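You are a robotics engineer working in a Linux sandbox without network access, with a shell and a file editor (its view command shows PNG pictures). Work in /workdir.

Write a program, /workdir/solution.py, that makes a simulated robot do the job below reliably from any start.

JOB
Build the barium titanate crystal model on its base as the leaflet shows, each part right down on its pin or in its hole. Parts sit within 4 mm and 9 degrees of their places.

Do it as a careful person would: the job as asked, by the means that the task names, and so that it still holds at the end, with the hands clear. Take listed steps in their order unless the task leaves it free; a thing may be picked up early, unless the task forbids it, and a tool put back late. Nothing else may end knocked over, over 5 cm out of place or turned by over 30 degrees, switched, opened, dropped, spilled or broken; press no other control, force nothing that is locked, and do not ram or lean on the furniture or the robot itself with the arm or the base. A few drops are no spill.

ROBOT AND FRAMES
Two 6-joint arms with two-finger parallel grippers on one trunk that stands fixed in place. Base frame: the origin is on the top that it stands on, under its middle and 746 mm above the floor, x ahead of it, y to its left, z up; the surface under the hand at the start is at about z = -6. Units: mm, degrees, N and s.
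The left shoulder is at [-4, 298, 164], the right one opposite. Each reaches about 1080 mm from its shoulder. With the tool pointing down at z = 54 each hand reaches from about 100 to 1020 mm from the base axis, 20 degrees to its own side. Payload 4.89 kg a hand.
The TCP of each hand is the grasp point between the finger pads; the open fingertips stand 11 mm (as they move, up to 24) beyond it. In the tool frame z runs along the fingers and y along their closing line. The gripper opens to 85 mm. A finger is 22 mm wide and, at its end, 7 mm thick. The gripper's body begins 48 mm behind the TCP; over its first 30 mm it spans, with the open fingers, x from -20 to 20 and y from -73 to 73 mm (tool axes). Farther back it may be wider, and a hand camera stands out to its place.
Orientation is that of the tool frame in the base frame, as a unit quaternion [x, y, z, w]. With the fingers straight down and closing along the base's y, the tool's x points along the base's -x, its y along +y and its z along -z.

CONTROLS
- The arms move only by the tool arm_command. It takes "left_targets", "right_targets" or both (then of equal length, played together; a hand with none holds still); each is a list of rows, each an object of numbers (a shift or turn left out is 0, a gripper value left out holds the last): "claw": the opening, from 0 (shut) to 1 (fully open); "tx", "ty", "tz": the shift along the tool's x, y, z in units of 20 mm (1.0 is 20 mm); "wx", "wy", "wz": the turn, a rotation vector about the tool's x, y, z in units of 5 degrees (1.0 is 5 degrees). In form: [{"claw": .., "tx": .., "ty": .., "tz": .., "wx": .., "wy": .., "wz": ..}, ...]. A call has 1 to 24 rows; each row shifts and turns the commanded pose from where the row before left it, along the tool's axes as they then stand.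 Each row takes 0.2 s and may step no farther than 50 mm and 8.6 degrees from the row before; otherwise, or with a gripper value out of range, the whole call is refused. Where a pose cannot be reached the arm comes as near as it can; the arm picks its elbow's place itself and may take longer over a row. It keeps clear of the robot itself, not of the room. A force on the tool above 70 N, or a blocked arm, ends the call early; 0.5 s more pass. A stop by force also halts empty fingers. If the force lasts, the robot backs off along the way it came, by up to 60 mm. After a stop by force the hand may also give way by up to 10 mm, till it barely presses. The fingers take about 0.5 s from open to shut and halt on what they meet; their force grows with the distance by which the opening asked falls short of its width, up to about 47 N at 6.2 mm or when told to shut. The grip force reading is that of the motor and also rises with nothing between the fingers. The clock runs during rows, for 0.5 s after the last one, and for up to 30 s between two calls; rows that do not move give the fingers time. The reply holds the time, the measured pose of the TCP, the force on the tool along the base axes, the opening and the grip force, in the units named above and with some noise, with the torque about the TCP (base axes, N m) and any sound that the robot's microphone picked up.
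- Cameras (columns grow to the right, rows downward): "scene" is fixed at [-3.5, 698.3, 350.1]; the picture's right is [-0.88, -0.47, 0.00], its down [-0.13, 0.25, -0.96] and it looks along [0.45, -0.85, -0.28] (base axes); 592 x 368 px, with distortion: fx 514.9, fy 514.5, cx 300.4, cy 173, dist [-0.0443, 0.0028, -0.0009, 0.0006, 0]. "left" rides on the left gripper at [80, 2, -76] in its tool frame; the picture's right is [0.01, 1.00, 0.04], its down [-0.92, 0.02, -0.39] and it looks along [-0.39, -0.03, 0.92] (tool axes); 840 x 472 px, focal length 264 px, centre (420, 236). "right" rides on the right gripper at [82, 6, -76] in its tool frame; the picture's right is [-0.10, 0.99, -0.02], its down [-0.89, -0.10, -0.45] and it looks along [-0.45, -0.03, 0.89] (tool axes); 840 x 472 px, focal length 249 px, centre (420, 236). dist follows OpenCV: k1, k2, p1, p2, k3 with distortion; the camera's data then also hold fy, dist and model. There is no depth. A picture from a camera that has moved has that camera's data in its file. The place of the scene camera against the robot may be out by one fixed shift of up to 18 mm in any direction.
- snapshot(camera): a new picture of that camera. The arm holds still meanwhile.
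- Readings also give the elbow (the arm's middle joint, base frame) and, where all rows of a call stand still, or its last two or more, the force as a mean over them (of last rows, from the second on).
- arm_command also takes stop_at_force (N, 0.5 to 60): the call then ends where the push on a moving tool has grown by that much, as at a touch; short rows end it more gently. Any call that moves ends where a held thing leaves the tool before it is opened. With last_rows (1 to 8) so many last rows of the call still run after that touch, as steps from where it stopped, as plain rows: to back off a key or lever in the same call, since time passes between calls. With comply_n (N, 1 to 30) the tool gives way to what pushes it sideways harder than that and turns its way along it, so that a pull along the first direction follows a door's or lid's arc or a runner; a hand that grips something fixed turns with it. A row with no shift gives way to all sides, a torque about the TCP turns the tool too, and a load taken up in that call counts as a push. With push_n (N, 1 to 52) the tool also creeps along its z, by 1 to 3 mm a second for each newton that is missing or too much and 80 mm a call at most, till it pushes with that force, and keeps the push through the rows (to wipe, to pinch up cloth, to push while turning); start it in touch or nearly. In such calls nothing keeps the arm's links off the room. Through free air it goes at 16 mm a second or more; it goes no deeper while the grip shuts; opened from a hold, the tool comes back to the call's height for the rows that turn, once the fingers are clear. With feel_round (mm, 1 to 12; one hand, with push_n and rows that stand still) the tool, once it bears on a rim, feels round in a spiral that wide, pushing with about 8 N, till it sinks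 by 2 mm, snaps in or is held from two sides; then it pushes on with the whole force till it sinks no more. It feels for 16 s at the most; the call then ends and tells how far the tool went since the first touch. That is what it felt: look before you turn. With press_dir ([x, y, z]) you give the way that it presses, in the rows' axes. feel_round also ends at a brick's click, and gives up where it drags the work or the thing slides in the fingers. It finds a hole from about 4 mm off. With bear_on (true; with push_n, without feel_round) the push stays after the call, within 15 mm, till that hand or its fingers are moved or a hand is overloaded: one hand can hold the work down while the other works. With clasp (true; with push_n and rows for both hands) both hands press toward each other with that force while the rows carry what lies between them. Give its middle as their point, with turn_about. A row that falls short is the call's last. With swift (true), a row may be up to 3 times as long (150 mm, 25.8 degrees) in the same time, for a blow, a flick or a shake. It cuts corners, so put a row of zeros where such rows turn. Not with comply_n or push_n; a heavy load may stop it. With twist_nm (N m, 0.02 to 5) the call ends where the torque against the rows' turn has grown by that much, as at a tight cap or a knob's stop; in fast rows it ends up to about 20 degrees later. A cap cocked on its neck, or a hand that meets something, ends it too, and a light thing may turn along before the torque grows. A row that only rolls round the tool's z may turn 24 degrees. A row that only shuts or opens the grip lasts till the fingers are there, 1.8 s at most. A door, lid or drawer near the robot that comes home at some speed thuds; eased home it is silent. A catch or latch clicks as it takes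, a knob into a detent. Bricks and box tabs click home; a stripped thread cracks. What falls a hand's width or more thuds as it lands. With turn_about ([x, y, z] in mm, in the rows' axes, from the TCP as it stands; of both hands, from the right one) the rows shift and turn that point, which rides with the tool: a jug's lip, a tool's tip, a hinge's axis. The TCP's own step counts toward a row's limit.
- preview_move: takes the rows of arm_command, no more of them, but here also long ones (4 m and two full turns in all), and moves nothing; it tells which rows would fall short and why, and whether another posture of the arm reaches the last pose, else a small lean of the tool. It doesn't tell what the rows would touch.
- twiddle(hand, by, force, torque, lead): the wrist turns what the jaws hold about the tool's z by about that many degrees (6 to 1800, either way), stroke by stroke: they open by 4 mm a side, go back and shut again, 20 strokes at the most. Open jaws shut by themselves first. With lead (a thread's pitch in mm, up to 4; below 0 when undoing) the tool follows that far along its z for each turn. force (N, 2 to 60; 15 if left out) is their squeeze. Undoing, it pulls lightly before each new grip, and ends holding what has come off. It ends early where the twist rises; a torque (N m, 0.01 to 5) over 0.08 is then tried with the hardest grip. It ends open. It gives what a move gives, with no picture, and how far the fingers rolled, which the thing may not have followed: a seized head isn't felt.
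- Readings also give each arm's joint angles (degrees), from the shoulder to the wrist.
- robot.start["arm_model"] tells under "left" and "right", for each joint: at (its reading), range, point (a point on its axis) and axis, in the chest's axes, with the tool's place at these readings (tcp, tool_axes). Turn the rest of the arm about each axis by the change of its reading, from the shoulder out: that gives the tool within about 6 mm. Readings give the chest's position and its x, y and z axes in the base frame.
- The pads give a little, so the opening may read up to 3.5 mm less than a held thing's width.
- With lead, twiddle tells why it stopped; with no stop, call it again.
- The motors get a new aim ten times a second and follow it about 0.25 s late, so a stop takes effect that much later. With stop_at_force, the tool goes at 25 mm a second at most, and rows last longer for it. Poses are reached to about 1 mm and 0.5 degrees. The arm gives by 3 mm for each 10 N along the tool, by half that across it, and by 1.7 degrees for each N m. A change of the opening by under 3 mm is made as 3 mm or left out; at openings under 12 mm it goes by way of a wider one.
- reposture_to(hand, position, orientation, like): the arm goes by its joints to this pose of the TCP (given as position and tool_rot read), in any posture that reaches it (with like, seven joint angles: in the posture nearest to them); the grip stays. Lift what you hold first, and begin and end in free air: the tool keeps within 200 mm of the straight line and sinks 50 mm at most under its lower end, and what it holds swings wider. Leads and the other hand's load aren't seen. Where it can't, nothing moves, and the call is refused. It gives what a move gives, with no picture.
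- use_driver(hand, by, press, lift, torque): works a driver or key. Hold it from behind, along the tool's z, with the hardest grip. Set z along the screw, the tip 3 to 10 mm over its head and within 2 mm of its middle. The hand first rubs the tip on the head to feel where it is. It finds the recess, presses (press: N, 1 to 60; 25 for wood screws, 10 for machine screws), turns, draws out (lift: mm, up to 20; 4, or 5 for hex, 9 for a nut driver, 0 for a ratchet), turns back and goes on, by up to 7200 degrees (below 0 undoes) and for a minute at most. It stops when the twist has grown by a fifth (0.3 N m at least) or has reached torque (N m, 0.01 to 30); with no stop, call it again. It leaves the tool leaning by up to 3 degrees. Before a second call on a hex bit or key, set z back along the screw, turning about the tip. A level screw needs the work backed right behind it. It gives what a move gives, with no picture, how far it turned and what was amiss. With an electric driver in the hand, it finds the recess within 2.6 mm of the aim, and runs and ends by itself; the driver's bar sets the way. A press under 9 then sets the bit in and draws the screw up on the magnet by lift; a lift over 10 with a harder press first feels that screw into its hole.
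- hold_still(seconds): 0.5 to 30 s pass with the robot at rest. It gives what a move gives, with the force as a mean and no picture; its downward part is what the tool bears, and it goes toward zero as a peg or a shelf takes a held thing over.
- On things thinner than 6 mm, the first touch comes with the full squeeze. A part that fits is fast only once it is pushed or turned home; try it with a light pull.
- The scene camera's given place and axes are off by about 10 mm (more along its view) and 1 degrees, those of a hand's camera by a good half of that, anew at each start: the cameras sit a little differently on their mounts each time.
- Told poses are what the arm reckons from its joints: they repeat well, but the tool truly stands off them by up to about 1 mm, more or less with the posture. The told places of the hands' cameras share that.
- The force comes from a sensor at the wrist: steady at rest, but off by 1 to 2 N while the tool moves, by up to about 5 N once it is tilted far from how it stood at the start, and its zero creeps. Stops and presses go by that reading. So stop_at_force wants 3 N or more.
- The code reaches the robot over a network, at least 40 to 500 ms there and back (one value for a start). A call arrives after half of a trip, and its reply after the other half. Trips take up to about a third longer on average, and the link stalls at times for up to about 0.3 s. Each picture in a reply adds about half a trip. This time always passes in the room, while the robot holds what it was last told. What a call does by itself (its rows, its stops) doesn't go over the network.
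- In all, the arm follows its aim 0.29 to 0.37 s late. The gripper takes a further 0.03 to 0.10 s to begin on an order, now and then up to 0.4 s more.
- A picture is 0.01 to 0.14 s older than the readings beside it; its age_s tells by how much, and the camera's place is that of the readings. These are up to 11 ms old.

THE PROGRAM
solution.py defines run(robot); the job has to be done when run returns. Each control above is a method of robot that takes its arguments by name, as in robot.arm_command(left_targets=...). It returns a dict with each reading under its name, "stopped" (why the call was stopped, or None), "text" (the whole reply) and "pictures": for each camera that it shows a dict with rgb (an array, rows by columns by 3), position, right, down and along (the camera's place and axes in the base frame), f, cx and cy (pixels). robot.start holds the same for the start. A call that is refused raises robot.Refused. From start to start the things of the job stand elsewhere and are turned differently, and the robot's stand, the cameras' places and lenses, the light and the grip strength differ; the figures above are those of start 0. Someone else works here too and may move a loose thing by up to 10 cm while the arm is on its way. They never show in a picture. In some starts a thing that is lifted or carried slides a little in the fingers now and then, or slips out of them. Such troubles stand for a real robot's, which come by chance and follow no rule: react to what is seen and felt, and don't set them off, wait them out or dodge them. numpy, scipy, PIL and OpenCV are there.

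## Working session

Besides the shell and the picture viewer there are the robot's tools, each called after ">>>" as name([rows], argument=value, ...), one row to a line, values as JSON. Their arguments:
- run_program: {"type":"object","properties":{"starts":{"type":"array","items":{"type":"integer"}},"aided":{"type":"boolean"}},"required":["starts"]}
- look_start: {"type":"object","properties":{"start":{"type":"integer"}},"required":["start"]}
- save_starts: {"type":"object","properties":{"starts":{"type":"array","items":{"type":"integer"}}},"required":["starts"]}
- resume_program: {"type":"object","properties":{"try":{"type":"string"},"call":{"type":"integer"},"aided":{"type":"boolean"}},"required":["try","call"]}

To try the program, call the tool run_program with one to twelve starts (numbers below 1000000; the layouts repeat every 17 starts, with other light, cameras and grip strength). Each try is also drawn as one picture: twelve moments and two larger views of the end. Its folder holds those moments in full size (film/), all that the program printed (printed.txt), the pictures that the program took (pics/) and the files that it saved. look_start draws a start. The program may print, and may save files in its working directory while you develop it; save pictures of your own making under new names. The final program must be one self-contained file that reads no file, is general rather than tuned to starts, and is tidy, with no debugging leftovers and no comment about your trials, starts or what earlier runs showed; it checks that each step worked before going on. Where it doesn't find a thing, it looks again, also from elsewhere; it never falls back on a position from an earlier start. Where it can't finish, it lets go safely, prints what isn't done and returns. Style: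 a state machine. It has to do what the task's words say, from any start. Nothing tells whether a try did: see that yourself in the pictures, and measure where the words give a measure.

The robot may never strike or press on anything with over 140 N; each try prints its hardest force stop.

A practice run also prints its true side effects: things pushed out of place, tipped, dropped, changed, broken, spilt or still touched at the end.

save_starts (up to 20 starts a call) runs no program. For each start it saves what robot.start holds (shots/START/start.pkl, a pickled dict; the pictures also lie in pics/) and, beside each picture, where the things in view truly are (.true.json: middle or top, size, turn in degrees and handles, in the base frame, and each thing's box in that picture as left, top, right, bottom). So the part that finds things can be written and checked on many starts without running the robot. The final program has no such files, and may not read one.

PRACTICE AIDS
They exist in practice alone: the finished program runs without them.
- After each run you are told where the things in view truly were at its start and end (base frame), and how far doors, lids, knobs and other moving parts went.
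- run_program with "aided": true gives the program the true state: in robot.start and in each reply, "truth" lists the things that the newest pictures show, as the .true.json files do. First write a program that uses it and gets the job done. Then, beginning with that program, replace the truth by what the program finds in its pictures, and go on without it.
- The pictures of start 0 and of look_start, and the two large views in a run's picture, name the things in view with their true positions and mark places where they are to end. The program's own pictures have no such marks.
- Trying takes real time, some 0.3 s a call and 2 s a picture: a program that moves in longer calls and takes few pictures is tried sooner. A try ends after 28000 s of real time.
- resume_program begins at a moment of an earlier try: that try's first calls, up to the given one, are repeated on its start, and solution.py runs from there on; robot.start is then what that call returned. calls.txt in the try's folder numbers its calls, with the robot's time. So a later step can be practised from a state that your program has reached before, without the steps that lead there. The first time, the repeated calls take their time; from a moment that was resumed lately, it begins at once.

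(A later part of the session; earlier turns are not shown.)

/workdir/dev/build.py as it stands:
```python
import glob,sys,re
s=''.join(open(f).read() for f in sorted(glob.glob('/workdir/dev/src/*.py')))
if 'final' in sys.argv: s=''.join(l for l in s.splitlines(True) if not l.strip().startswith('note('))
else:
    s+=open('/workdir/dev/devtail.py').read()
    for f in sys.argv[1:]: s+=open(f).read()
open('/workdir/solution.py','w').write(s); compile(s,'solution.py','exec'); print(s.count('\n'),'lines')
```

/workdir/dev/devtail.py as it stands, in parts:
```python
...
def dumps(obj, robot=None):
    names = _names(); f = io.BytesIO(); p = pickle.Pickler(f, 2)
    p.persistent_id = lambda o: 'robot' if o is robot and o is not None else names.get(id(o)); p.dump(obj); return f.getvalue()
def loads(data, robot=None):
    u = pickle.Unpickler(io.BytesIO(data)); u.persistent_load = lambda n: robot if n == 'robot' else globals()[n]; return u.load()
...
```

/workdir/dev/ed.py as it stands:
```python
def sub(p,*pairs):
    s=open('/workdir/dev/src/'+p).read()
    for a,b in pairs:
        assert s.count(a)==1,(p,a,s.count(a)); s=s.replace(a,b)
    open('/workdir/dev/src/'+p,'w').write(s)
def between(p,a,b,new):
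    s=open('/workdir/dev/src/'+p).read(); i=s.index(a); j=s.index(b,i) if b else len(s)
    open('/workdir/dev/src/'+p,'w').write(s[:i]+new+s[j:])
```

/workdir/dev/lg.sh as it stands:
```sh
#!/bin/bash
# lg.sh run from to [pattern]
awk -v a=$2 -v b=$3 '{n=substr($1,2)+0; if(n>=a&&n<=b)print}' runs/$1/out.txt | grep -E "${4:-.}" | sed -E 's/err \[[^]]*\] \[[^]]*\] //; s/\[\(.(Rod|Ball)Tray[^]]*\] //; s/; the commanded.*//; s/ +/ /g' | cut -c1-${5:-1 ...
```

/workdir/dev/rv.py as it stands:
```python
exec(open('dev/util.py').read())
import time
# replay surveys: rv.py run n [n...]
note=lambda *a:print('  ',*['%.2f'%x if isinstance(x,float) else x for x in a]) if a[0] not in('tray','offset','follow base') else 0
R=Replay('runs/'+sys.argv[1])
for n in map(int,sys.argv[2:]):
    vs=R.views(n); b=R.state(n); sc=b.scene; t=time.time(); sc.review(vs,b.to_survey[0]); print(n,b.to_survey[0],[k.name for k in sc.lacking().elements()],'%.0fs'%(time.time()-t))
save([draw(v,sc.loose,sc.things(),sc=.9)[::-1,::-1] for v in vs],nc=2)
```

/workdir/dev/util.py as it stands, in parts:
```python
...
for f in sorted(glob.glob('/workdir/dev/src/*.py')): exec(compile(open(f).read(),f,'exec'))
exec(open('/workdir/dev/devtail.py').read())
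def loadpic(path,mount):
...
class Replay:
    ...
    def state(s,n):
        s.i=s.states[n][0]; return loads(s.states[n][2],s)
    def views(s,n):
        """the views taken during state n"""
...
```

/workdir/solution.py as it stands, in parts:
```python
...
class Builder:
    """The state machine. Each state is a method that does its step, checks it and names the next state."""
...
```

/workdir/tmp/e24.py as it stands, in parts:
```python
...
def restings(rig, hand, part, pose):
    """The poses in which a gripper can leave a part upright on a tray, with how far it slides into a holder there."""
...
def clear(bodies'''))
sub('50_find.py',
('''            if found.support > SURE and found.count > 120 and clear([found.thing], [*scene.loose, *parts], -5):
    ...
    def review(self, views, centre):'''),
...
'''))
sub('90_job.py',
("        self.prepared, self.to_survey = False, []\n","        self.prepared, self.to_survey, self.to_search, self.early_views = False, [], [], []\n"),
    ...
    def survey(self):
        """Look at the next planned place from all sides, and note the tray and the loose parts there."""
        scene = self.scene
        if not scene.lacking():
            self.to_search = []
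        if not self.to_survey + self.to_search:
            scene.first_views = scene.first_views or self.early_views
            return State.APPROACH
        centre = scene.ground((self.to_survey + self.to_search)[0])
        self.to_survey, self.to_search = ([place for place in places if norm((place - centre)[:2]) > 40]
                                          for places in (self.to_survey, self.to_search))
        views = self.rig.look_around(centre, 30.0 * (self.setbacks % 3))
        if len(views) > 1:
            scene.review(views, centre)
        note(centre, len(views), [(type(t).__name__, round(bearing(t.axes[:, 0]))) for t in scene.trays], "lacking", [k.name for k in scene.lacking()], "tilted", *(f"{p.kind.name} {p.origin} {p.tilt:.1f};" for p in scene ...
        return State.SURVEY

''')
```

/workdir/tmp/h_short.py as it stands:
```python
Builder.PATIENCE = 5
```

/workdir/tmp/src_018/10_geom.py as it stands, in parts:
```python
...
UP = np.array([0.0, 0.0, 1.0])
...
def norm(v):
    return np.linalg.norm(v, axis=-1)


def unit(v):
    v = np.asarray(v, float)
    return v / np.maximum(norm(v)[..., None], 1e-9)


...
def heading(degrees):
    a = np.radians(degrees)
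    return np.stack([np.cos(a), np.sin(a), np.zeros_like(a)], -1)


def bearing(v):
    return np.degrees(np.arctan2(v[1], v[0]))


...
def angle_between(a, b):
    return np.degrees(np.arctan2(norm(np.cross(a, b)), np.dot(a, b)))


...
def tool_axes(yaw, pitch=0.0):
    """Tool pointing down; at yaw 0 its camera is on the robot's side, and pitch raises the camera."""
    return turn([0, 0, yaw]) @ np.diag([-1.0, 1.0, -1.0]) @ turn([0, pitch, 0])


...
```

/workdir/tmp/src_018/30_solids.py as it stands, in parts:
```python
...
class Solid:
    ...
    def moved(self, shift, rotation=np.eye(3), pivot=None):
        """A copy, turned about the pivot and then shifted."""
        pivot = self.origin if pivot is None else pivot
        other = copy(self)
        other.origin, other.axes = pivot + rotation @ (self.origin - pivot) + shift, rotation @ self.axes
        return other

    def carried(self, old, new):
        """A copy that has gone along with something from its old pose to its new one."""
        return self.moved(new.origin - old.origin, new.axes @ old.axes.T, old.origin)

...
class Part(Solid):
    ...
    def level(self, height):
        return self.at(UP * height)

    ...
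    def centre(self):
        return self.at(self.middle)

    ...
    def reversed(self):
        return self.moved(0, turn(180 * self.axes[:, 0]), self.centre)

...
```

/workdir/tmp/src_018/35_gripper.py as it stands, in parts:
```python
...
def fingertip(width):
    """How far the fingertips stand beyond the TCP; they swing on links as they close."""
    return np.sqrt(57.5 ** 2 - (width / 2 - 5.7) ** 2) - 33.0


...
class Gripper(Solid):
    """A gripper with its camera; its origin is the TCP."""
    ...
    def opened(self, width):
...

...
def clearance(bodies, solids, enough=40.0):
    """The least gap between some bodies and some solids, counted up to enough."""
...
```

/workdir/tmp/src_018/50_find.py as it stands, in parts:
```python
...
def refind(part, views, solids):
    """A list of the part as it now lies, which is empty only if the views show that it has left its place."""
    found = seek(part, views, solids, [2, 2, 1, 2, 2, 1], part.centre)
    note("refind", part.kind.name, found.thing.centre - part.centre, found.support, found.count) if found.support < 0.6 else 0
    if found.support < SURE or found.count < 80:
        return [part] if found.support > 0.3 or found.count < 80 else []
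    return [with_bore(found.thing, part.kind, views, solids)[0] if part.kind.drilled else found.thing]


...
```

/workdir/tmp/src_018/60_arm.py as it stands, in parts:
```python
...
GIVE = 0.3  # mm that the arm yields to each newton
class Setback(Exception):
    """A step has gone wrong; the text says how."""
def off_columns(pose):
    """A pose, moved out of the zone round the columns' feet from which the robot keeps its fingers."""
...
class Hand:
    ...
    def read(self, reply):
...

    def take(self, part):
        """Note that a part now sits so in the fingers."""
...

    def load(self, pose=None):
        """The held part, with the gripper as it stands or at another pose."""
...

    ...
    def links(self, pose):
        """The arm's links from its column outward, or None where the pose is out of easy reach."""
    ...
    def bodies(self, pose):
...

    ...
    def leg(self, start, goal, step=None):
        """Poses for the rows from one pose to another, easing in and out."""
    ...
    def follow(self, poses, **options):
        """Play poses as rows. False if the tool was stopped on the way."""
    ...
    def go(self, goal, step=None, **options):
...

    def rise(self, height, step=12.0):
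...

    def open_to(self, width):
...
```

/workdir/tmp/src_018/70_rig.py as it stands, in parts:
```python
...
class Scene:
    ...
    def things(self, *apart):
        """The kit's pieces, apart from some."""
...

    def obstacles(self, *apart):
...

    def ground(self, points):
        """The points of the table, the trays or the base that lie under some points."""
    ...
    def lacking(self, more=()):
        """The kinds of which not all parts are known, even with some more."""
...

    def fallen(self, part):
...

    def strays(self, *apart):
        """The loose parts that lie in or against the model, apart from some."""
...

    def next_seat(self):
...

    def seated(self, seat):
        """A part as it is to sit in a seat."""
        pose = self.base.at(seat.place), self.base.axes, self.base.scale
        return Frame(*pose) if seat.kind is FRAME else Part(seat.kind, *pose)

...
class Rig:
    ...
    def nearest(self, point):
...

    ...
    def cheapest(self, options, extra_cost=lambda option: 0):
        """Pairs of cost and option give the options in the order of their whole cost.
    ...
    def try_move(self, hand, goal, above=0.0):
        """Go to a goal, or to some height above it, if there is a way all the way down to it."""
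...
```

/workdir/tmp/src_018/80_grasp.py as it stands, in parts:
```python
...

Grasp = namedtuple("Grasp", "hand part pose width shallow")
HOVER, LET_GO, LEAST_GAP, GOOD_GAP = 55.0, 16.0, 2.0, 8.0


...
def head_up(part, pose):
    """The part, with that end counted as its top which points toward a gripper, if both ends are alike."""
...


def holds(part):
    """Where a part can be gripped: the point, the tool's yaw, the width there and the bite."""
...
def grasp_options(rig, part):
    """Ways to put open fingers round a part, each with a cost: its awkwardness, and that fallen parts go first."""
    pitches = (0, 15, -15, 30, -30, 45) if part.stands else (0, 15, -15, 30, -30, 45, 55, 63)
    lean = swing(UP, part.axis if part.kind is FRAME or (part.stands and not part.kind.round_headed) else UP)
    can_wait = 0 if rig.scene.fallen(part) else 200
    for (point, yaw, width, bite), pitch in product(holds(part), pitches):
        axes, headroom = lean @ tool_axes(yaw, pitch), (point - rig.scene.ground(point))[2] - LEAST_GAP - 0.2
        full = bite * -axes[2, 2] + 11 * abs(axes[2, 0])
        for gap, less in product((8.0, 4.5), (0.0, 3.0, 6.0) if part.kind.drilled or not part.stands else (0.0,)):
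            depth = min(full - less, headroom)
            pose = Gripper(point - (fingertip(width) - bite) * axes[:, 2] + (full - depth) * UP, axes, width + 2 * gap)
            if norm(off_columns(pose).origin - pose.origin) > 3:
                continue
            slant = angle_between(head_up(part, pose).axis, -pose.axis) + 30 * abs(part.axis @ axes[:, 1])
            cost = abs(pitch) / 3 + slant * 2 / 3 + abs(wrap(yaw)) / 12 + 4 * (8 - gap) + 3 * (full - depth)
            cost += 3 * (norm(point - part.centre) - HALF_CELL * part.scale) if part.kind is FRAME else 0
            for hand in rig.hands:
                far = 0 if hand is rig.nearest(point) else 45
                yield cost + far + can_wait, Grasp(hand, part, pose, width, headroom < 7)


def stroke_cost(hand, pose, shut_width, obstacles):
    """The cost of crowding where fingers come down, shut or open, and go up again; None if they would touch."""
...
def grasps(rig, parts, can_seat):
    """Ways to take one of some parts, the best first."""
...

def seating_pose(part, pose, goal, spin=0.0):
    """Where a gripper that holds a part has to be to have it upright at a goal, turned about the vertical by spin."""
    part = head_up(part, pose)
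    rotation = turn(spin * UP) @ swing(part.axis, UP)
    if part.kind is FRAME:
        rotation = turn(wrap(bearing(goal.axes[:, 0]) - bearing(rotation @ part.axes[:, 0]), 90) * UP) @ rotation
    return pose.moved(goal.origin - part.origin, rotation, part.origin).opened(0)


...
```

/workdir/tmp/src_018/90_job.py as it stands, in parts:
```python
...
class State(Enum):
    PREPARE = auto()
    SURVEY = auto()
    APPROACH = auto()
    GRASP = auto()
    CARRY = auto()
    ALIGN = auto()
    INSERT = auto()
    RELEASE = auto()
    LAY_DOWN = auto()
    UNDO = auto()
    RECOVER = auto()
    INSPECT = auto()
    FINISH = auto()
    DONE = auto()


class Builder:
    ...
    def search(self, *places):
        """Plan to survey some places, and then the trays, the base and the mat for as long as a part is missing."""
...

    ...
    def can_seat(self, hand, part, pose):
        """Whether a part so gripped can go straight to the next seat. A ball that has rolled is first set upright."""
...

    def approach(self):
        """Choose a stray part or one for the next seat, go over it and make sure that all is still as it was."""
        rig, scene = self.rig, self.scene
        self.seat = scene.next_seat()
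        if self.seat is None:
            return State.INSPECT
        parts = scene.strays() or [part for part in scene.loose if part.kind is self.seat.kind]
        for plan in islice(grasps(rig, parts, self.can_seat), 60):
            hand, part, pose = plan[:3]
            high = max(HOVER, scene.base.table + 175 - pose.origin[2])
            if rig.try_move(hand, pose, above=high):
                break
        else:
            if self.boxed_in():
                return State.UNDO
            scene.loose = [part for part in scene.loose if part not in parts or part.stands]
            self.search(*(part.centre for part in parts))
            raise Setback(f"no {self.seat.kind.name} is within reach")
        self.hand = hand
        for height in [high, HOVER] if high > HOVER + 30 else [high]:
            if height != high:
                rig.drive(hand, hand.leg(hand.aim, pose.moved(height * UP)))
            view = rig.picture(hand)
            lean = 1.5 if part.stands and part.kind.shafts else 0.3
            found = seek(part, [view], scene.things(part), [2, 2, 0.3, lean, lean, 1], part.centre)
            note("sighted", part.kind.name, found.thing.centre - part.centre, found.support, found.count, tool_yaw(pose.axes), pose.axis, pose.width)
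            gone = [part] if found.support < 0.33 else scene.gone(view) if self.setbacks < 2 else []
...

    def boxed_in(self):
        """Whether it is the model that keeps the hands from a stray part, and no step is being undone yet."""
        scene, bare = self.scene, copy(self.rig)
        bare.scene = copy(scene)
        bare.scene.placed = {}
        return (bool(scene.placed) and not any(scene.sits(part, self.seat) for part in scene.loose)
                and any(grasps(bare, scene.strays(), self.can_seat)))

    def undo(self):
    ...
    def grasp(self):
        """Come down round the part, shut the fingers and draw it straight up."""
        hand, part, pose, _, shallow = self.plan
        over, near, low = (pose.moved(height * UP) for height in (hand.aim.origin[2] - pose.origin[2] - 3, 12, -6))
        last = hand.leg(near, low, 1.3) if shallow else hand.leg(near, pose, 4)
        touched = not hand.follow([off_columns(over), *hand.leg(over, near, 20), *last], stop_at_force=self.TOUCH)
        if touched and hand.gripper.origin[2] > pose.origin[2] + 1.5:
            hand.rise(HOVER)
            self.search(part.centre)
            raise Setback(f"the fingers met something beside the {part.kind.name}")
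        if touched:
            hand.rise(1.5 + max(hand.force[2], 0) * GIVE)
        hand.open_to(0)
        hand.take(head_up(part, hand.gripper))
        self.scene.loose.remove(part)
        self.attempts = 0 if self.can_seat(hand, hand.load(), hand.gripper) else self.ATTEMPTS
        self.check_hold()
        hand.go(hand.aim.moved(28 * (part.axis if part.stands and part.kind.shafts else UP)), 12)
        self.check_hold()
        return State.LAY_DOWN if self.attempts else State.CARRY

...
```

```bash
cd /workdir; python - <<'EOF'
s=open('tmp/e24.py').read()
s=s.replace('''        if not scene.lacking():
            self.to_search = []
        if not self.to_survey + self.to_search:
            scene.first_views = scene.first_views or self.early_views
''','''        if not scene.lacking():
            self.to_search, scene.first_views = [], self.early_views
        if not self.to_survey + self.to_search:
''').replace('''            scene.review(views, centre)
        note(''','''            scene.review(views, centre)
        if self.hand is None:
            self.early_views += views
        note(''')
open('tmp/e24.py','w').write(s)
s=open('dev/devtail.py').read()
s=s.replace("'robot' if o is robot and o is not None else names","'robot' if o is robot and o is not None else 'UP' if isinstance(o, View) else names")
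open('dev/devtail.py','w').write(s)
s=open('dev/util.py').read()
s=s.replace('''        s.i=s.states[n][0]; return loads(s.states[n][2],s)
''','''        s.i=s.states[n][0]; b=loads(s.states[n][2],s)
        b.__dict__.setdefault('to_search',[]); b.rig.__dict__.setdefault('halts',[]); b.early_views=b.scene.first_views=[]; return b
    def first_views(s):
        first=[n for n,x in enumerate(s.states) if x[1]=='APPROACH'][0]
        return [v for n in range(1,first) if s.states[n][1]=='SURVEY' for v in s.views(n)]
''')
open('dev/util.py','w').write(s)
s=open('dev/rv.py').read()
s=s.replace("sc.review(vs,b.to_survey[0]); print(n,b.to_survey[0],","c=sc.ground((b.to_survey+b.to_search)[0]); sc.first_views=R.first_views() if b.hand else []; sc.review(vs,c); print(n,c,len(sc.placed),")
open('dev/rv.py','w').write(s)
EOF
python tmp/e24.py
python dev/rv.py 018_start100 88 94| cut -c1-150;  python dev/rv.py 018_start101 72 74 | cut -c1-150; python dev/rv.py 018_start103 128 129 | cut -c1-150; python dev/rv.py 018_start126 55 78 | cut -c1-150; python dev/rv.py 018_start102 66 | cut -c1-150
```

```text
   landed [0.1  0.4  0.86] 0.18 0.73 444
88 [ 347.21 -146.65   11.25] 13 [] 3s
   fallen 0.34 0.28 0.28 0.26 0.26 0.25 0.25 0.22
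   rod [371.88 342.14   1.75] 97.52 0.62 484
94 [347.91 190.08   0.45] 12 [] 11s
   landed [0.43 0.06 0.55] 0.14 0.76 438
72 [389.76 -74.13  16.6 ] 12 [] 3s
   fallen 0.42 0.35 0.33 0.28 0.23 0.21 0.21 0.19
   rod [ 365.66 -344.11   11.16] 90.00 0.52 272
   rod [ 365.65 -344.17   11.16] 90.00 0.52 270
74 [ 296.2  -403.66    4.53] 11 ['corner rod'] 10s
   landed [-0.44  0.4   0.75] 0.11 0.73 452
128 [ 384.   -141.19   18.11] 13 [] 2s
   rod [356.71 165.21  60.67] 0.23 0.68 460
   fallen 0.39 0.31 0.24 0.24 0.23 0.21 0.21 0.21
   rod [403.75 274.31  12.95] 90.00 0.57 270
129 [350.41 212.44   6.85] 12 ['corner rod'] 10s
   landed [0.17 0.23 8.38] 16.61 0.66 381
55 [285.19   6.59  13.37] 8 [] 1s
   landed [0.12 0.16 8.23] 6.00 0.25 468
   fallen 0.60 0.56 0.42 0.38 0.32 0.28 0.27 0.24
   rod [346.36 166.03  -1.23] 90.00 0.59 496
78 [400.08  71.23  12.31] 11 [] 9s
   landed [-0.13  0.08 14.75] 2.47 0.24 546
   evidence blue centre ball [340.29 -58.31  27.27] 0.78
66 [343.85 -84.77  14.12] 9 [] 19s
```

```bash
cd /workdir; cat > dev/t29.py <<'EOF'
exec(open('dev/util.py').read())
import time
note=lambda *a:0
# first planned grasp at APPROACH states with fallen parts
for run in sys.argv[1:]:
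    R=Replay('runs/'+run); last=None
    for n,(c,name,_) in enumerate(R.states):
        if name!='APPROACH': continue
        b=R.state(n); sc=b.scene; b.seat=sc.next_seat()
        if b.seat is None: continue
        parts=[p for p in (sc.strays() or [p for p in sc.loose if p.kind is b.seat.kind]) if sc.fallen(p)]
        if not parts or (last is not None and norm(parts[0].origin-last[0])<4 and last[1]==len(sc.placed)): continue
        last=parts[0].origin,len(sc.placed); t=time.time(); g=next(grasps(b.rig,parts,b.can_seat),None); p=parts[0]
        if g is None: print(run,n,len(sc.placed),p.kind.name[:6],p.centre.round(),'tilt %.0f'%p.tilt,'NONE boxed',b.boxed_in(),'%.0fs'%(time.time()-t),flush=True); continue
        p=g.part; shut=g.pose.opened(g.width); r=next(restings(b.rig,g.hand,p,shut),None)
        print(run,n,len(sc.placed),p.kind.name[:6],p.centre.round(),'tilt %.0f'%p.tilt,g.hand.side,'pitch %.0f'%angle_between(g.pose.axis,-UP),'seat',b.can_seat(g.hand,p,shut),'rest',r and '%.0f left %.0f'%(angle_between(r[0].axis,-UP),head_up(p,g.pose).carried(g.pose,r[0]).tilt),'%.0fs'%(time.time()-t),flush=True)
EOF
timeout 570 python dev/t29.py 018_start103 018_start106 018_start102  > tmp/o1.txt 2>&1 & timeout 570 python dev/t29.py 017_start147 017_start141 018_start127 > tmp/o2.txt 2>&1; wait; cat tmp/o1.txt tmp/o2.txt
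```

```text
018_start103 20 2 green  [ 349. -207.   13.] tilt 65 right pitch 15 seat False rest None 24s
018_start103 24 2 green  [ 325. -251.   22.] tilt 64 right pitch 45 seat False rest 19 left 0 110s
018_start103 45 4 green  [ 265. -193.   13.] tilt 85 right pitch 15 seat False rest None 16s
018_start103 49 4 green  [ 350. -258.   23.] tilt 85 right pitch 45 seat False rest None 49s
018_start103 53 4 green  [ 359. -251.   23.] tilt 90 right pitch 15 seat False rest 60 left 15 42s
018_start103 57 4 green  [ 348. -256.   22.] tilt 85 right pitch 45 seat False rest 35 left 15 77s
018_start103 65 4 green  [ 348. -256.   22.] tilt 90 right pitch 15 seat False rest 60 left 15 48s
018_start103 69 4 green  [ 365. -262.   22.] tilt 85 right pitch 63 seat False rest 17 left 15 77s
018_start103 130 12 corner [404. 274.  13.] tilt 90 NONE boxed False 12s
018_start103 154 13 corner [403. 276.  13.] tilt 89 NONE boxed False 12s
018_start103 160 14 corner [403. 276.  13.] tilt 89 NONE boxed False 12s
018_start103 167 14 corner [404. 275.  13.] tilt 90 NONE boxed False 11s
018_start103 170 14 corner [404. 276.  13.] tilt 90 NONE boxed False 11s
018_start103 173 14 corner [404. 276.  13.] tilt 90 NONE boxed False 11s
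018_start103 187 14 corner [291. 267.  13.] tilt 90 NONE boxed False 9s
018_start103 193 14 corner [ 313. -259.   13.] tilt 90 right pitch 45 seat True rest 45 left 0 2s
018_start103 196 14 corner [ 313. -260.   13.] tilt 90 right pitch 45 seat True rest 45 left 0 0s
018_start103 233 19 green  [ 444. -202.   14.] tilt 65 right pitch 0 seat False rest None 14s
017_start147 25 2 green  [ 457. -286.   18.] tilt 34 right pitch 30 seat False rest 4 left 0 324s
```

```bash
cd /workdir; cat > tmp/e25.py <<'EOF'
exec(open('dev/ed.py').read())
between('70_rig.py','    def cheapest(','    def doubtful','''    def cheapest(self, options, *extra_costs):
        """Pairs of cost and option give the options in the order of their whole cost.

        Each extra cost is worked out only as needed, and None rules an option out.
        The variety shuffles the order a little, so that a second attempt differs from the first."""
        queue = [(cost + self.variety * self.random.random(), index, 0) for index, (cost, _) in enumerate(options)]
        heapq.heapify(queue)
        while queue:
            cost, index, stage = heapq.heappop(queue)
            if stage == len(extra_costs):
                yield options[index][1]
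            elif (extra := extra_costs[stage](options[index][1])) is not None:
                heapq.heappush(queue, (cost + extra, index, stage + 1))

''')
between('80_grasp.py','def grasps(','def seating_pose','''def grasps(rig, parts, can_seat):
    """Ways to take one of some parts, the best first."""
    def tightness(grasp):
        hand, part, pose, width, _ = grasp
        if hand.links(pose) is None or not clear(hand.bodies(pose), [part], LEAST_GAP):
            return None
        return stroke_cost(hand, pose, width, rig.scene.obstacles(part))

    def detour(grasp):
        return 0 if can_seat(grasp.hand, grasp.part, grasp.pose.opened(grasp.width)) else 60

    def second_detour(grasp):
        upright = restings(rig, grasp.hand, grasp.part, grasp.pose.opened(grasp.width))
        return 110 if detour(grasp) and not any(upright) else 0

    def uncovered(part):
        return clear([part.moved(height * UP) for height in range(20, 150, 5)], rig.scene.things(part), -4)

    options = [option for part in filter(uncovered, parts) for option in grasp_options(rig, part)]
    return rig.cheapest(options, tightness, detour, second_detour)


''')
EOF
python tmp/e25.py
timeout 570 python dev/t29.py 018_start106 018_start102 018_start126 018_start127 > tmp/o1.txt 2>&1 & timeout 570 python dev/t29.py 017_start147 017_start141  > tmp/o2.txt 2>&1; wait; cat tmp/o1.txt tmp/o2.txt
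```

```text
018_start106 56 8 stalke [432.  23.  14.] tilt 73 left pitch 0 seat True rest None 1s
018_start106 76 8 stalke [369. 135.  18.] tilt 80 left pitch 30 seat True rest None 1s
018_start106 79 8 stalke [369. 138.  12.] tilt 68 left pitch 15 seat True rest None 2s
018_start102 67 9 blue c [340. -58.  27.] tilt 86 NONE boxed True 16s
018_start102 85 9 blue c [341. -58.  26.] tilt 94 NONE boxed True 15s
018_start102 88 9 blue c [340. -58.  26.] tilt 85 NONE boxed True 16s
018_start126 56 8 stalke [296.  14.  65.] tilt 17 left pitch 15 seat True rest 2 left 0 0s
018_start126 79 11 corner [346. 166.  -1.] tilt 90 NONE boxed False 13s
018_start126 85 12 corner [346. 166.  -1.] tilt 90 NONE boxed False 12s
018_start126 96 13 corner [289. 391.   8.] tilt 90 left pitch 30 seat True rest None 4s
018_start126 102 14 corner [346. 166.  -1.] tilt 90 NONE boxed False 13s
018_start126 105 14 corner [345. 166.  -1.] tilt 90 NONE boxed False 13s
018_start126 115 14 corner [346. 166.  -1.] tilt 90 NONE boxed False 12s
018_start126 124 14 corner [345. 166.  -1.] tilt 90 NONE boxed False 13s
018_start127 50 7 stalke [ 365. -200.   22.] tilt 79 NONE boxed True 13s
018_start127 52 6 stalke [345. -91.  60.] tilt 0 left pitch 30 seat False rest 30 left 0 18s
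018_start127 58 5 stalke [ 398. -153.   60.] tilt 0 right pitch 0 seat False rest 0 left 0 6s
018_start127 68 6 stalke [332.  66.  14.] tilt 84 left pitch 40 seat True rest None 1s
018_start127 132 11 corner [ 478. -146.    1.] tilt 90 NONE boxed False 15s
018_start127 138 11 corner [ 478. -146.    1.] tilt 90 NONE boxed False 16s
017_start147 25 2 green  [ 457. -286.   18.] tilt 34 right pitch 30 seat False rest 4 left 0 21s
017_start147 31 3 green  [ 457. -286.   18.] tilt 34 right pitch 30 seat False rest 4 left 0 21s
017_start147 36 3 green  [311. -99.  28.] tilt 91 right pitch 30 seat False rest 46 left 15 18s
017_start147 42 4 green  [311. -99.  28.] tilt 91 right pitch 30 seat False rest 46 left 15 18s
017_start147 53 5 green  [311. -99.  29.] tilt 90 right pitch 30 seat False rest 45 left 15 19s
017_start147 59 6 green  [311. -99.  29.] tilt 90 right pitch 15 seat False rest 60 left 15 15s
017_start147 65 7 green  [311. -99.  29.] tilt 90 right pitch 15 seat False rest None 15s
017_start147 71 8 green  [311. -99.  29.] tilt 90 right pitch 30 seat False rest None 15s
017_start147 77 9 green  [311. -99.  29.] tilt 90 NONE boxed True 32s
017_start147 83 10 green  [311. -99.  29.] tilt 90 NONE boxed True 34s
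017_start147 89 11 green  [311. -99.  29.] tilt 90 NONE boxed True 34s
017_start147 95 12 green  [311. -99.  29.] tilt 90 NONE boxed True 34s
017_start147 101 13 green  [311. -99.  29.] tilt 90 NONE boxed True 33s
017_start147 107 14 green  [311. -99.  29.] tilt 90 NONE boxed True 33s
017_start147 113 15 green  [311. -99.  29.] tilt 90 NONE boxed True 34s
017_start147 119 16 green  [311. -99.  29.] tilt 90 NONE boxed True 34s
017_start147 134 17 green  [ 335. -183.    8.] tilt 85 right pitch 55 seat False rest 25 left 15 17s
017_start147 161 18 green  [311. -98.  29.] tilt 85 NONE boxed True 31s
017_start141 38 5 stalke [353. 105.  29.] tilt 82 left pitch 15 seat True rest None 3s
017_start141 44 6 stalke [353. 105.  29.] tilt 82 left pitch 0 seat False rest None 25s
017_start141 55 7 stalke [281. -32.  23.] tilt 69 right pitch 15 seat False rest 59 left 0 27s
017_start141 63 7 stalke [353. 105.  29.] tilt 82 left pitch 15 seat False rest 93 left 0 17s
017_start141 66 7 stalke [354. 105.  30.] tilt 82 left pitch 15 seat False rest 92 left 0 17s
017_start141 69 7 stalke [353. 105.  29.] tilt 81 left pitch 15 seat False rest None 16s
```

```bash
cd /workdir; cat > tmp/e26.py <<'EOF'
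exec(open('dev/ed.py').read())
sub('80_grasp.py',
('''        for gap, less in product((8.0, 4.5), (0.0, 3.0, 6.0) if part.kind.drilled or not part.stands else (0.0,)):
            depth = min(full - less, headroom)
''','''        shares = (1, 0.7, 0.4) if part.kind.drilled or not part.stands else (1,)
        for gap, depth in product((8.0, 4.5), {min(share * full, headroom) for share in shares}):
'''),
('''def seating_pose(''','''def shoves(rig, parts):
    """Strokes of shut fingers against the end of a lying shaft that take it to more room, the best first."""
    def tightness(shove):
        hand, part, pose, shift = shove
        obstacles = rig.scene.obstacles(part)
        if not clear([pose.moved(share * shift) for share in np.linspace(0, 1, 9)], obstacles, LEAST_GAP):
            return None
        costs = [stroke_cost(hand, end, 0, obstacles) for end in (pose, pose.moved(shift))]
        return None if None in costs else max(costs)

    options = []
    for part, slant, length in product(parts, (0, 15, -15, 30, -30), (45, 90)):
        obstacles = rig.scene.obstacles(part)
        for end in (part, part.reversed()) if part.kind.shafts and part.tilt > 60 else ():
            along, shift = bearing(end.axis), length * heading(bearing(end.axis) + slant)
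            if all(clear([part.moved(share * shift)], obstacles, clearance([part], obstacles) - 1) for share in (0.4, 1)):
                room = max(clearance([Gripper(point + 26 * UP, tool_axes(yaw), width + 16)], obstacles, GOOD_GAP)
                           for point, yaw, width, _ in holds(part.moved(shift)))
                for hand, side, pitch, aside in product(rig.hands, (90, -90), (0, 7), (0, 7, -7)):
                    tips = end.origin - 17 * heading(along) + aside * heading(along + 90)
                    tips[2] = rig.scene.ground(end.level(20))[2] + LEAST_GAP + 0.2 + pitch / 5
                    axes = tool_axes(along + side, pitch)
                    cost = abs(slant) / 3 + length / 10 - 10 * room + abs(aside) + 45 * (hand is not rig.nearest(tips))
                    options.append((cost, Shove(hand, part, Gripper(tips - fingertip(0) * axes[:, 2], axes, 0), shift)))
    return rig.cheapest(options, tightness)


def seating_pose('''),
('''Grasp = namedtuple("Grasp", "hand part pose width shallow")
''','''Grasp = namedtuple("Grasp", "hand part pose width shallow")
Shove = namedtuple("Shove", "hand part pose shift")
'''))
EOF
python tmp/e26.py; cat > dev/t30.py <<'EOF'
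exec(open('dev/util.py').read())
import time
note=lambda *a:0
for run,n in (('018_start126',102),('018_start126',124),('018_start127',138),('017_start145',None),('017_start149',None),('018_start110',None)):
    R=Replay('runs/'+run)
    if n is None: n=max(i for i,s in enumerate(R.states) if s[1]=='APPROACH' and any(p.tilt>60 and p.kind.shafts for p in R.state(i).scene.loose))
    b=R.state(n); sc=b.scene
    for p in [p for p in sc.loose if p.tilt>60 and p.kind.shafts]:
        t=time.time(); s=next(shoves(b.rig,[p]),None)
        print(run,n,p.kind.name,p.origin,p.level(p.kind.length),'gaps',[round(clearance([p],[o]),1) for o in [sc.base,*sc.trays,*sc.room[:2]]],'%.0fs'%(time.time()-t))
        if s:
            q=p.moved(s.shift); sc.loose[sc.loose.index(p)]=q; b.seat=sc.next_seat(); g=next(grasps(b.rig,[q],b.can_seat),None)
            print('   ',s.hand.side,s.pose.origin,s.pose.axis,'shift',s.shift,'grasp after',g is not None)
EOF
python dev/t30.py
```

```text
018_start126 102 corner rod [401.7  169.26  -1.23] [291.02 162.8   -1.23] gaps [40.0, np.float64(0.7), 40.0, np.float64(0.8), 40.0] 2s
    left [274.05 161.81  18.22] [ 0.  0. -1.] shift [ 88.14 -18.19   0.  ] grasp after True
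018_start126 124 corner rod [289.53 162.89  -1.32] [400.23 169.1   -1.32] gaps [40.0, np.float64(0.8), 40.0, np.float64(0.7), 40.0] 2s
    left [272.55 161.94  18.72] [ 0.  0. -1.] shift [ 88.1  -18.39   0.  ] grasp after True
018_start127 138 corner rod [ 361.58 -526.7    21.03] [ 371.58 -418.69   28.99] gaps [40.0, 40.0, np.float64(-1.4), np.float64(21.4), 40.0] 10s
    right [ 380.11 -402.41   30.59] [ 0.  0. -1.] shift [ 18.81 -40.88   0.  ] grasp after True
018_start127 138 corner rod [ 478.07 -200.64    0.84] [477.57 -91.88   0.84] gaps [np.float64(32.3), 40.0, 40.0, np.float64(0.0), np.float64(4.4)] 5s
017_start145 92 corner rod [ 462.42 -199.75   -2.  ] [ 476.21 -304.64    2.47] gaps [np.float64(27.6), 40.0, 40.0, np.float64(-3.8), np.float64(8.2)] 1s
    right [ 471.48 -322.41   22.65] [ 0.  0. -1.] shift [-17.21  41.58   0.  ] grasp after False
017_start149 164 corner rod [ 290.65 -147.07    3.34] [ 309.18 -255.02    8.07] gaps [40.0, 40.0, np.float64(-7.2), np.float64(3.7), 40.0] 14s
018_start110 82 stalked red ball [  56.9  -302.08   -1.06] [ 123.31 -355.75   11.75] gaps [40.0, 40.0, 40.0, np.float64(0.2), 40.0] 10s
```

```bash
cd /workdir; sed -i 's/(90, -90), (0, 7), (0, 7, -7))/(90, -90), (0, 7, -7), (0, 8, -8))/; s/LEAST_GAP + 0.2 + pitch \/ 5/LEAST_GAP + 0.2 + abs(pitch) \/ 5/' dev/src/80_grasp.py; python dev/t30.py 2>&1 | sed 's/np.float64//g' | tail -9; cat > dev/t31.py <<'EOF'
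exec(open('dev/util.py').read())
R=Replay('runs/018_start127'); b=R.state(138); sc=b.scene; p=[p for p in sc.loose if p.tilt>60][-1]
for end in (p,p.reversed()):
  for pitch in (0,-7,-14):
    ax=tool_axes(0,pitch); tips=end.origin-17*end.axis+[-8,0,0]; tips[2]=sc.base.table+2.2+abs(pitch)/5; g=Gripper(tips-fingertip(0)*ax[:,2],ax,0)
    print(pitch,g.axis,[round(float(clearance([g],[o])),1) for o in [sc.base,*sc.room]],[h.links(g) and round(float(clearance(h.links(g),sc.obstacles(p))),1) for h in b.rig.hands], clearance([g],sc.placed.values()))
EOF
python dev/t31.py
```

```text
    left [272.83 156.9   19.94] [ 0.01 -0.12 -0.99] shift [ 88.1  -18.39   0.  ] grasp after True
018_start127 138 corner rod [ 361.58 -526.7    21.03] [ 371.58 -418.69   28.99] gaps [40.0, 40.0, (-1.4), (21.4), 40.0] 8s
    right [ 384.05 -402.77   31.81] [-0.12  0.01 -0.99] shift [ 18.81 -40.88   0.  ] grasp after True
018_start127 138 corner rod [ 478.07 -200.64    0.84] [477.57 -91.88   0.84] gaps [(32.3), 40.0, 40.0, (0.0), (4.4)] 7s
017_start145 92 corner rod [ 462.42 -199.75   -2.  ] [ 476.21 -304.64    2.47] gaps [(27.6), 40.0, 40.0, (-3.8), (8.2)] 2s
    right [ 467.56 -322.92   23.87] [ 0.12  0.02 -0.99] shift [-17.21  41.58   0.  ] grasp after False
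017_start149 164 corner rod [ 290.65 -147.07    3.34] [ 309.18 -255.02    8.07] gaps [40.0, 40.0, (-7.2), (3.7), 40.0] 20s
018_start110 82 stalked red ball [  56.9  -302.08   -1.06] [ 123.31 -355.75   11.75] gaps [40.0, 40.0, 40.0, (0.2), 40.0] 9s
    left [  50.56 -282.87   22.52] [-0.08 -0.09 -0.99] shift [44.45 -7.    0.  ] grasp after False
0 [ 0.  0. -1.] [26.0, 2.2, 6.0, 40.0, 40.0, 40.0] [40.0, 40.0] 6.273779918902832
-7 [ 0.12  0.   -0.99] [22.2, 2.3, 7.3, 40.0, 40.0, 40.0] [40.0, 40.0] -5.970722425925695
-14 [ 0.24  0.   -0.97] [18.4, 2.4, 8.7, 40.0, 40.0, 40.0] [35.3, 40.0] -18.706097570803507
0 [ 0.  0. -1.] [16.7, 2.2, 6.6, 40.0, 40.0, 40.0] [40.0, 40.0] -1.9827119150550976
-7 [ 0.12  0.   -0.99] [14.5, 2.3, 7.9, 40.0, 40.0, 40.0] [40.0, 40.0] -13.550822964094102
-14 [ 0.24  0.   -0.97] [12.2, 2.4, 9.3, 40.0, 40.0, 40.0] [40.0, 29.9] -12.095428761387826
```

```bash
cd /workdir; cat > tmp/e27.py <<'EOF'
exec(open('dev/ed.py').read())
sub('90_job.py',
("    UNDO = auto()\n","    SHOVE = auto()\n    UNDO = auto()\n"),
('''        parts = scene.strays() or [part for part in scene.loose if part.kind is self.seat.kind]
        for plan in islice(grasps(rig, parts, self.can_seat), 60):
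''','''        for plan in islice(grasps(rig, scene.wanted(), self.can_seat), 60):
'''),
('''            if self.boxed_in():
                return State.UNDO
            scene.loose = [part for part in scene.loose if part not in parts or part.stands]
            self.search(*(part.centre for part in parts))
            raise Setback(f"no {self.seat.kind.name} is within reach")
''','''            return State.UNDO if self.setbacks > 3 and self.boxed_in() else State.SHOVE
'''),
('''    def boxed_in(self):
''','''    def reach_down(self, hand, part, pose, shallow):
        """Lower the fingers beside a part. For a shallow pose they feel for the ground and stay just above it."""
        over, near, low = (pose.moved(height * UP) for height in (hand.aim.origin[2] - pose.origin[2] - 3, 12, -6))
        last = hand.leg(near, low, 1.3) if shallow else hand.leg(near, pose, 4)
        touched = not hand.follow([off_columns(over), *hand.leg(over, near, 20), *last], stop_at_force=self.TOUCH)
        if touched and hand.gripper.origin[2] > pose.origin[2] + 1.5:
            hand.rise(HOVER)
            self.search(part.centre)
            raise Setback(f"the fingers met something beside the {part.kind.name}")
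        if touched:
            hand.rise(1.5 + max(hand.force[2], 0) * GIVE)

    def shove(self):
        """Push a lying part, round which the fingers find no room, gently to where they do."""
        scene, parts = self.scene, self.scene.wanted()
        for hand, part, pose, shift in islice(shoves(self.rig, parts), 30):
            if self.rig.try_move(hand, pose, above=HOVER):
                note("shove", part.kind.name, part.centre, shift)
                self.reach_down(hand, part, pose, shallow=True)
                hand.go(hand.aim.moved(shift), 5, stop_at_force=self.TOUCH)
                hand.go(hand.aim.moved(-4 * unit(shift)), 2)
                hand.rise(HOVER)
                self.search(part.centre + shift)
                self.setbacks += 1
                return State.SURVEY
        if self.boxed_in():
            return State.UNDO
        scene.loose = [part for part in scene.loose if part not in parts or part.stands]
        self.search(*(part.centre for part in parts))
        raise Setback(f"no {(parts or [self.seat])[0].kind.name} is within reach")

    def boxed_in(self):
'''),
('''                and any(grasps(bare, scene.strays(), self.can_seat)))
''','''                and (any(grasps(bare, scene.strays(), lambda *grip: True)) or any(shoves(bare, scene.strays()))))
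'''))
between('90_job.py','''        hand, part, pose, _, shallow = self.plan
''','''        hand.open_to(0)
        hand.take(head_up''','''        hand, part, pose, _, shallow = self.plan
        self.reach_down(hand, part, pose, shallow)
''')
sub('70_rig.py',('''    def seated(self, seat):
''','''    def wanted(self):
        """The loose parts of which one is to be taken next."""
        return self.strays() or [part for part in self.loose if part.kind is self.next_seat().kind]

    def seated(self, seat):
'''))
EOF
python tmp/e27.py
head -3 runs/018_start126/calls.txt; tail -2 runs/018_start126/calls.txt; grep -n "#102 \|#124 " runs/018_start126/out.txt; python - <<'EOF'
import pickle
c,s=pickle.load(open('/workdir/runs/018_start126/rec.pkl','rb')); print(len(c), s[102][:2]); i=s[102][0]; print([(k,x[0],x[2].get('t')) for k,x in enumerate(c)][i-4:i+2])
EOF
sed -n 434,444p runs/018_start126/calls.txt | cut -c1-150
```

```text
1 1.6 s arm_command
2 3.1 s arm_command
3 6.2 s arm_command
559 1163.5 s preview_move
560 1165.3 s arm_command
550:[437] == APPROACH 14 #102 cpu 154
653:[543] == APPROACH 14 #124 cpu 274
560 (437, 'APPROACH')
[(433, 'arm_command', 838.1), (434, 'arm_command', 840.1), (435, 'snapshot', None), (436, 'snapshot', None), (437, 'hold_still', 849.7), (438, 'preview_move', None)]
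434 838.1 s arm_command
435 840.1 s arm_command
436 841.7 s snapshot
437 842.2 s snapshot
438 849.7 s hold_still
439 850.3 s preview_move
440 855.7 s arm_command
441 856.0 s snapshot
442 856.7 s preview_move
443 859.8 s arm_command
444 860.1 s preview_move
```

```bash
cd /workdir; cat > dev/mkres.py <<'EOF'
# mkres.py run state [extra harness files]: builds solution.py that resumes from a checkpoint
import sys,pickle,base64,zlib,os
run,n=sys.argv[1],int(sys.argv[2])
c,s=pickle.load(open(f'runs/{run}/rec.pkl','rb'))
open('tmp/h_res.py','w').write(f'''

import base64, zlib
def _run(robot):
    b = loads(zlib.decompress(base64.b64decode({base64.b64encode(zlib.compress(s[n][2]))!r})), robot)
    b.__dict__.setdefault('to_search', []); b.rig.__dict__.setdefault('halts', []); b.early_views = b.scene.first_views = []
    Builder.prepare = lambda self: State.{s[n][1]}
    b.run()
''')
os.system('python dev/build.py tmp/h_res.py '+' '.join(sys.argv[3:])); print('resume at call',s[n][0],s[n][1])
EOF
python dev/mkres.py 018_start126 102 tmp/h_short.py
```

```text
2253 lines
resume at call 437 APPROACH
```

>>> resume_program(try="018_start126", call=437, aided=true)

```text
start 126: the program ran to its end; ended at 1135 s after 117 calls; force stops 0; side effects: none; picture: runs/019_start126/film.png
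truly, at the start (base frame, mm): crystal model base middle [345.0, 10.0, 10.0], turned -87.0 degrees; green ball middle [400.0, -366.0, 18.0], turned 104.0 degrees; green ball middle [353.0, -343.0, 18.0], turned -136.0 degrees; corner rod middle [408.0, 347.0, 57.0], turned -58.0 degrees; green ball middle [432.0, -266.0, 18.0], turned 173.0 degrees; green ball middle [341.0, -292.0, 18.0], turned 95.0 degrees; corner rod middle [378.0, 337.0, 57.0], turned 64.0 degrees; green ball middle [384.0, -231.0, 18.0], turned 26.0 degrees; green ball middle [335.0, -224.0, 18.0], turned -172.0 degrees; corner rod middle [295.0, 350.0, 57.0], turned -126.0 degrees; green ball middle [380.0, -138.0, 18.0], turned -104.0 degrees; green ball middle [322.0, -174.0, 18.0], turned -80.0 degrees; corner rod middle [236.0, 377.0, 57.0], turned -3.0 degrees; stalked red ball middle [430.0, 418.0, 47.0], turned 89.0 degrees; stalked red ball middle [371.0, 419.0, 47.0], turned 89.0 degrees; stalked red ball middle [294.0, 405.0, 45.0], turned 178.0 degrees
truly, at the end (base frame, mm): crystal model base middle [345.0, 10.0, 10.0], turned -87.0 degrees; green ball middle [400.0, -366.0, 18.0], turned 104.0 degrees; green ball middle [353.0, -343.0, 18.0], turned -136.0 degrees; corner rod middle [401.0, 72.0, 85.0], turned -58.0 degrees; green ball middle [407.0, -45.0, 29.0], turned 175.0 degrees; green ball middle [341.0, -292.0, 18.0], turned 95.0 degrees; corner rod middle [422.0, 162.0, -2.0], turned -81.0 degrees; green ball middle [290.0, -52.0, 29.0], turned -19.0 degrees; green ball middle [283.0, 65.0, 29.0], turned -143.0 degrees; corner rod middle [283.0, 66.0, 85.0], turned -137.0 degrees; green ball middle [400.0, 72.0, 29.0], turned -105.0 degrees; green ball middle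 [323.0, -174.0, 18.0], turned -80.0 degrees; corner rod middle [407.0, -45.0, 85.0], turned 27.0 degrees; stalked red ball middle [403.0, 13.0, 58.0], turned 89.0 degrees; stalked red ball middle [342.0, 68.0, 58.0], turned 89.0 degrees; stalked red ball middle [348.0, -49.0, 58.0], turned -152.0 degrees
Not fitted: corner rod, square frame, green ball, green ball, green ball, green ball
```

```bash
cd /workdir; dev/lg.sh 019_start126 0 200 'shove|lacking|w 0.00|!!' 200 | head -50
```

```text
[2] left 23 t 854.70 [274.34 156.77 74.44] F [-0.2 0. 0.9] w 0.00 None 
[2] shove corner rod [346.36 166.03 -1.23] [ 88.14 -18.19 0. ]
[3] left 22 t 860.30 [274.34 156.77 13.44] F [ 0.4 -0.3 1.2] w 0.00 stopped in row 20 (left hand): the force on the tool changed by as much as was asked
[4] left 1 t 861.40 [274.4 157.6 18.86] F [0.3 0.1 0.6] w 0.00 None 
[5] left 21 t 866.50 [362.51 139.35 18.84] F [-0.5 0.2 0.3] w 0.00 None 
[6] left 5 t 868.50 [358.53 140.17 18.5 ] F [ 0.1 -0.1 0.4] w 0.00 None 
[7] left 7 t 870.80 [358.55 140.06 73.23] F [-0.3 0.1 0.1] w 0.00 None 
[23] [434.5 147.84 -8.19] 4 lacking [] tilted corner rod [401.7 169.26 -1.23] 90.0;
[25] left 24 t 909.80 [274.34 156.77 74.86] F [ 0.5 0.1 -0.1] w 0.00 None 
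[25] shove corner rod [346.36 166.03 -1.23] [ 88.14 -18.19 0. ]
[26] left 21 t 915.30 [274.34 156.77 13.86] F [-0.1 0. 0.9] w 0.00 stopped in row 19 (left hand): the force on the tool changed by as much as was asked
[27] left 1 t 916.40 [274.2 156.6 18.47] F [0. 0.1 0.5] w 0.00 None 
[28] left 21 t 921.60 [362.34 138.47 18.39] F [-0.3 -0.1 1. ] w 0.00 None 
[29] left 5 t 923.50 [358.41 139.44 18.48] F [0.3 1. 0.5] w 0.00 None 
[30] left 7 t 925.90 [358.47 139.43 73.58] F [-0.2 0.5 0.1] w 0.00 None 
[44] [434.5 147.84 -7.77] 4 lacking [] tilted corner rod [401.7 169.26 -1.23] 90.0;
[46] left 24 t 959.30 [274.34 156.77 74.94] F [0. 0.4 0.6] w 0.00 None 
[46] shove corner rod [346.36 166.03 -1.23] [ 88.14 -18.19 0. ]
[47] left 21 t 964.80 [274.34 156.77 13.94] F [0.2 0.1 0.4] w 0.00 stopped in row 20 (left hand): the force on the tool changed by as much as was asked
[48] left 1 t 965.90 [274.1 157. 18.32] F [0.2 0.3 0.3] w 0.00 None 
[49] left 21 t 971.10 [362.3 138.81 18.28] F [-0.4 0.4 0.2] w 0.00 None 
[50] left 5 t 973.00 [358.62 139.67 17.99] F [-0.2 0.2 0.8] w 0.00 None 
[51] left 7 t 975.30 [358.86 139.68 72.78] F [-0.2 0.7 0.2] w 0.00 None 
[63] [434.5 147.84 -7.69] 4 lacking [] tilted corner rod [401.7 169.26 -1.23] 90.0;
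[65] left 9 t 1003.70 [274.34 156.77 75.02] F [-0.1 0.2 0.5] w 0.00 None 
[65] shove corner rod [346.36 166.03 -1.23] [ 88.14 -18.19 0. ]
[66] left 22 t 1009.40 [274.34 156.77 14.02] F [0.2 0.5 1. ] w 0.00 stopped in row 21 (left hand): the force on the tool changed by as much as was asked
[67] left 1 t 1010.50 [274.2 157.2 18.5] F [0.2 0.5 0.4] w 0.00 None 
[68] left 21 t 1015.70 [362.37 138.98 18.59] F [-0.6 0.9 0.7] w 0.00 None 
[69] left 5 t 1017.60 [358.43 139.97 18.32] F [-0.5 0.3 0.4] w 0.00 None 
[70] left 7 t 1019.90 [358.6 139.98 73.11] F [-0.4 0.2 0.5] w 0.00 None 
[84] [434.5 147.84 -7.62] 4 lacking [] tilted corner rod [401.79 171.91 1.4 ] 90.4;
[86] left 8 t 1057.90 [274.07 163.89 74.94] F [-0.5 0.2 0.7] w 0.00 None 
[86] shove corner rod [346.37 170.62 1.04] [ 87.45 -21.27 0. ]
[87] left 22 t 1063.70 [274.07 163.89 13.94] F [-0.1 0.3 0.6] w 0.00 stopped in row 21 (left hand): the force on the tool changed by as much as was asked
[88] left 1 t 1064.70 [273.4 164.8 18.48] F [-0.5 0.1 0.4] w 0.00 None 
[89] left 21 t 1069.90 [360.91 143.47 18.64] F [-0.8 0.4 0.1] w 0.00 None 
[90] left 5 t 1071.80 [357.29 144.49 18.84] F [-0.9 0.2 0.4] w 0.00 None 
[91] left 7 t 1074.10 [357.44 144.49 73.94] F [-0.6 0.6 0.1] w 0.00 None 
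[105] [433.82 149.35 -7.7 ] 4 lacking [] tilted corner rod [401.79 171.91 1.4 ] 90.4;
[107] left 24 t 1111.00 [275.44 165.83 76.67] F [-0.5 1.1 0.5] w 0.00 None 
[108] left 1 t 1112.10 [274.07 163.89 75.02] F [-0.1 0.6 0.3] w 0.00 None 
[108] shove corner rod [346.37 170.62 1.04] [ 87.45 -21.27 0. ]
[109] left 22 t 1117.90 [274.07 163.89 14.02] F [-0.6 0.7 0.9] w 0.00 stopped in row 21 (left hand): the force on the tool changed by as much as was asked
[110] left 1 t 1119.00 [274.1 164.4 18.47] F [-0.7 0.5 0. ] w 0.00 None 
[111] left 21 t 1124.10 [361.55 143.13 18.6 ] F [-0.2 0.1 0.2] w 0.00 None 
[112] left 5 t 1126.00 [357.68 144.16 18.3 ] F [-0.5 0.7 0.1] w 0.00 None 
[113] left 7 t 1128.30 [357.6 144.11 73.15] F [-0.7 0.4 0. ] w 0.00 None 
[115] left 13 t 1132.30 [350. 289.95 300. ] F [-0.9 0.5 -1. ] w 0.00 None 
```

```bash
cd /workdir; grep refind runs/019_start126/out.txt | head -5; cat > tmp/e28.py <<'EOF'
exec(open('dev/ed.py').read())
sub('90_job.py',
('''                self.reach_down(hand, part, pose, shallow=True)
''','''                self.reach_down(hand, part, pose, shallow=True)
                scene.loose.remove(part)
                self.search(part.centre + shift)
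'''),
('''                hand.rise(HOVER)
                self.search(part.centre + shift)
''','''                hand.rise(HOVER)
'''))
sub('50_find.py',("        return [part] if found.support > 0.3 or found.count < 80 else []","        return [part] if (found.support > 0.3 and part.stands) or found.count < 80 else []"))
EOF
python tmp/e28.py; python dev/mkres.py 018_start126 102 tmp/h_short.py
```

```text
[23] refind corner rod [-0.52  4.59  1.9 ] 0.44 452
[44] refind corner rod [2.79 3.94 1.68] 0.42 476
[63] refind corner rod [0.17 4.12 2.23] 0.44 482
[84] refind corner rod [0.01 4.59 2.27] 0.48 465
[105] refind corner rod [2.3  0.24 0.09] 0.34 478
2254 lines
resume at call 437 APPROACH
```

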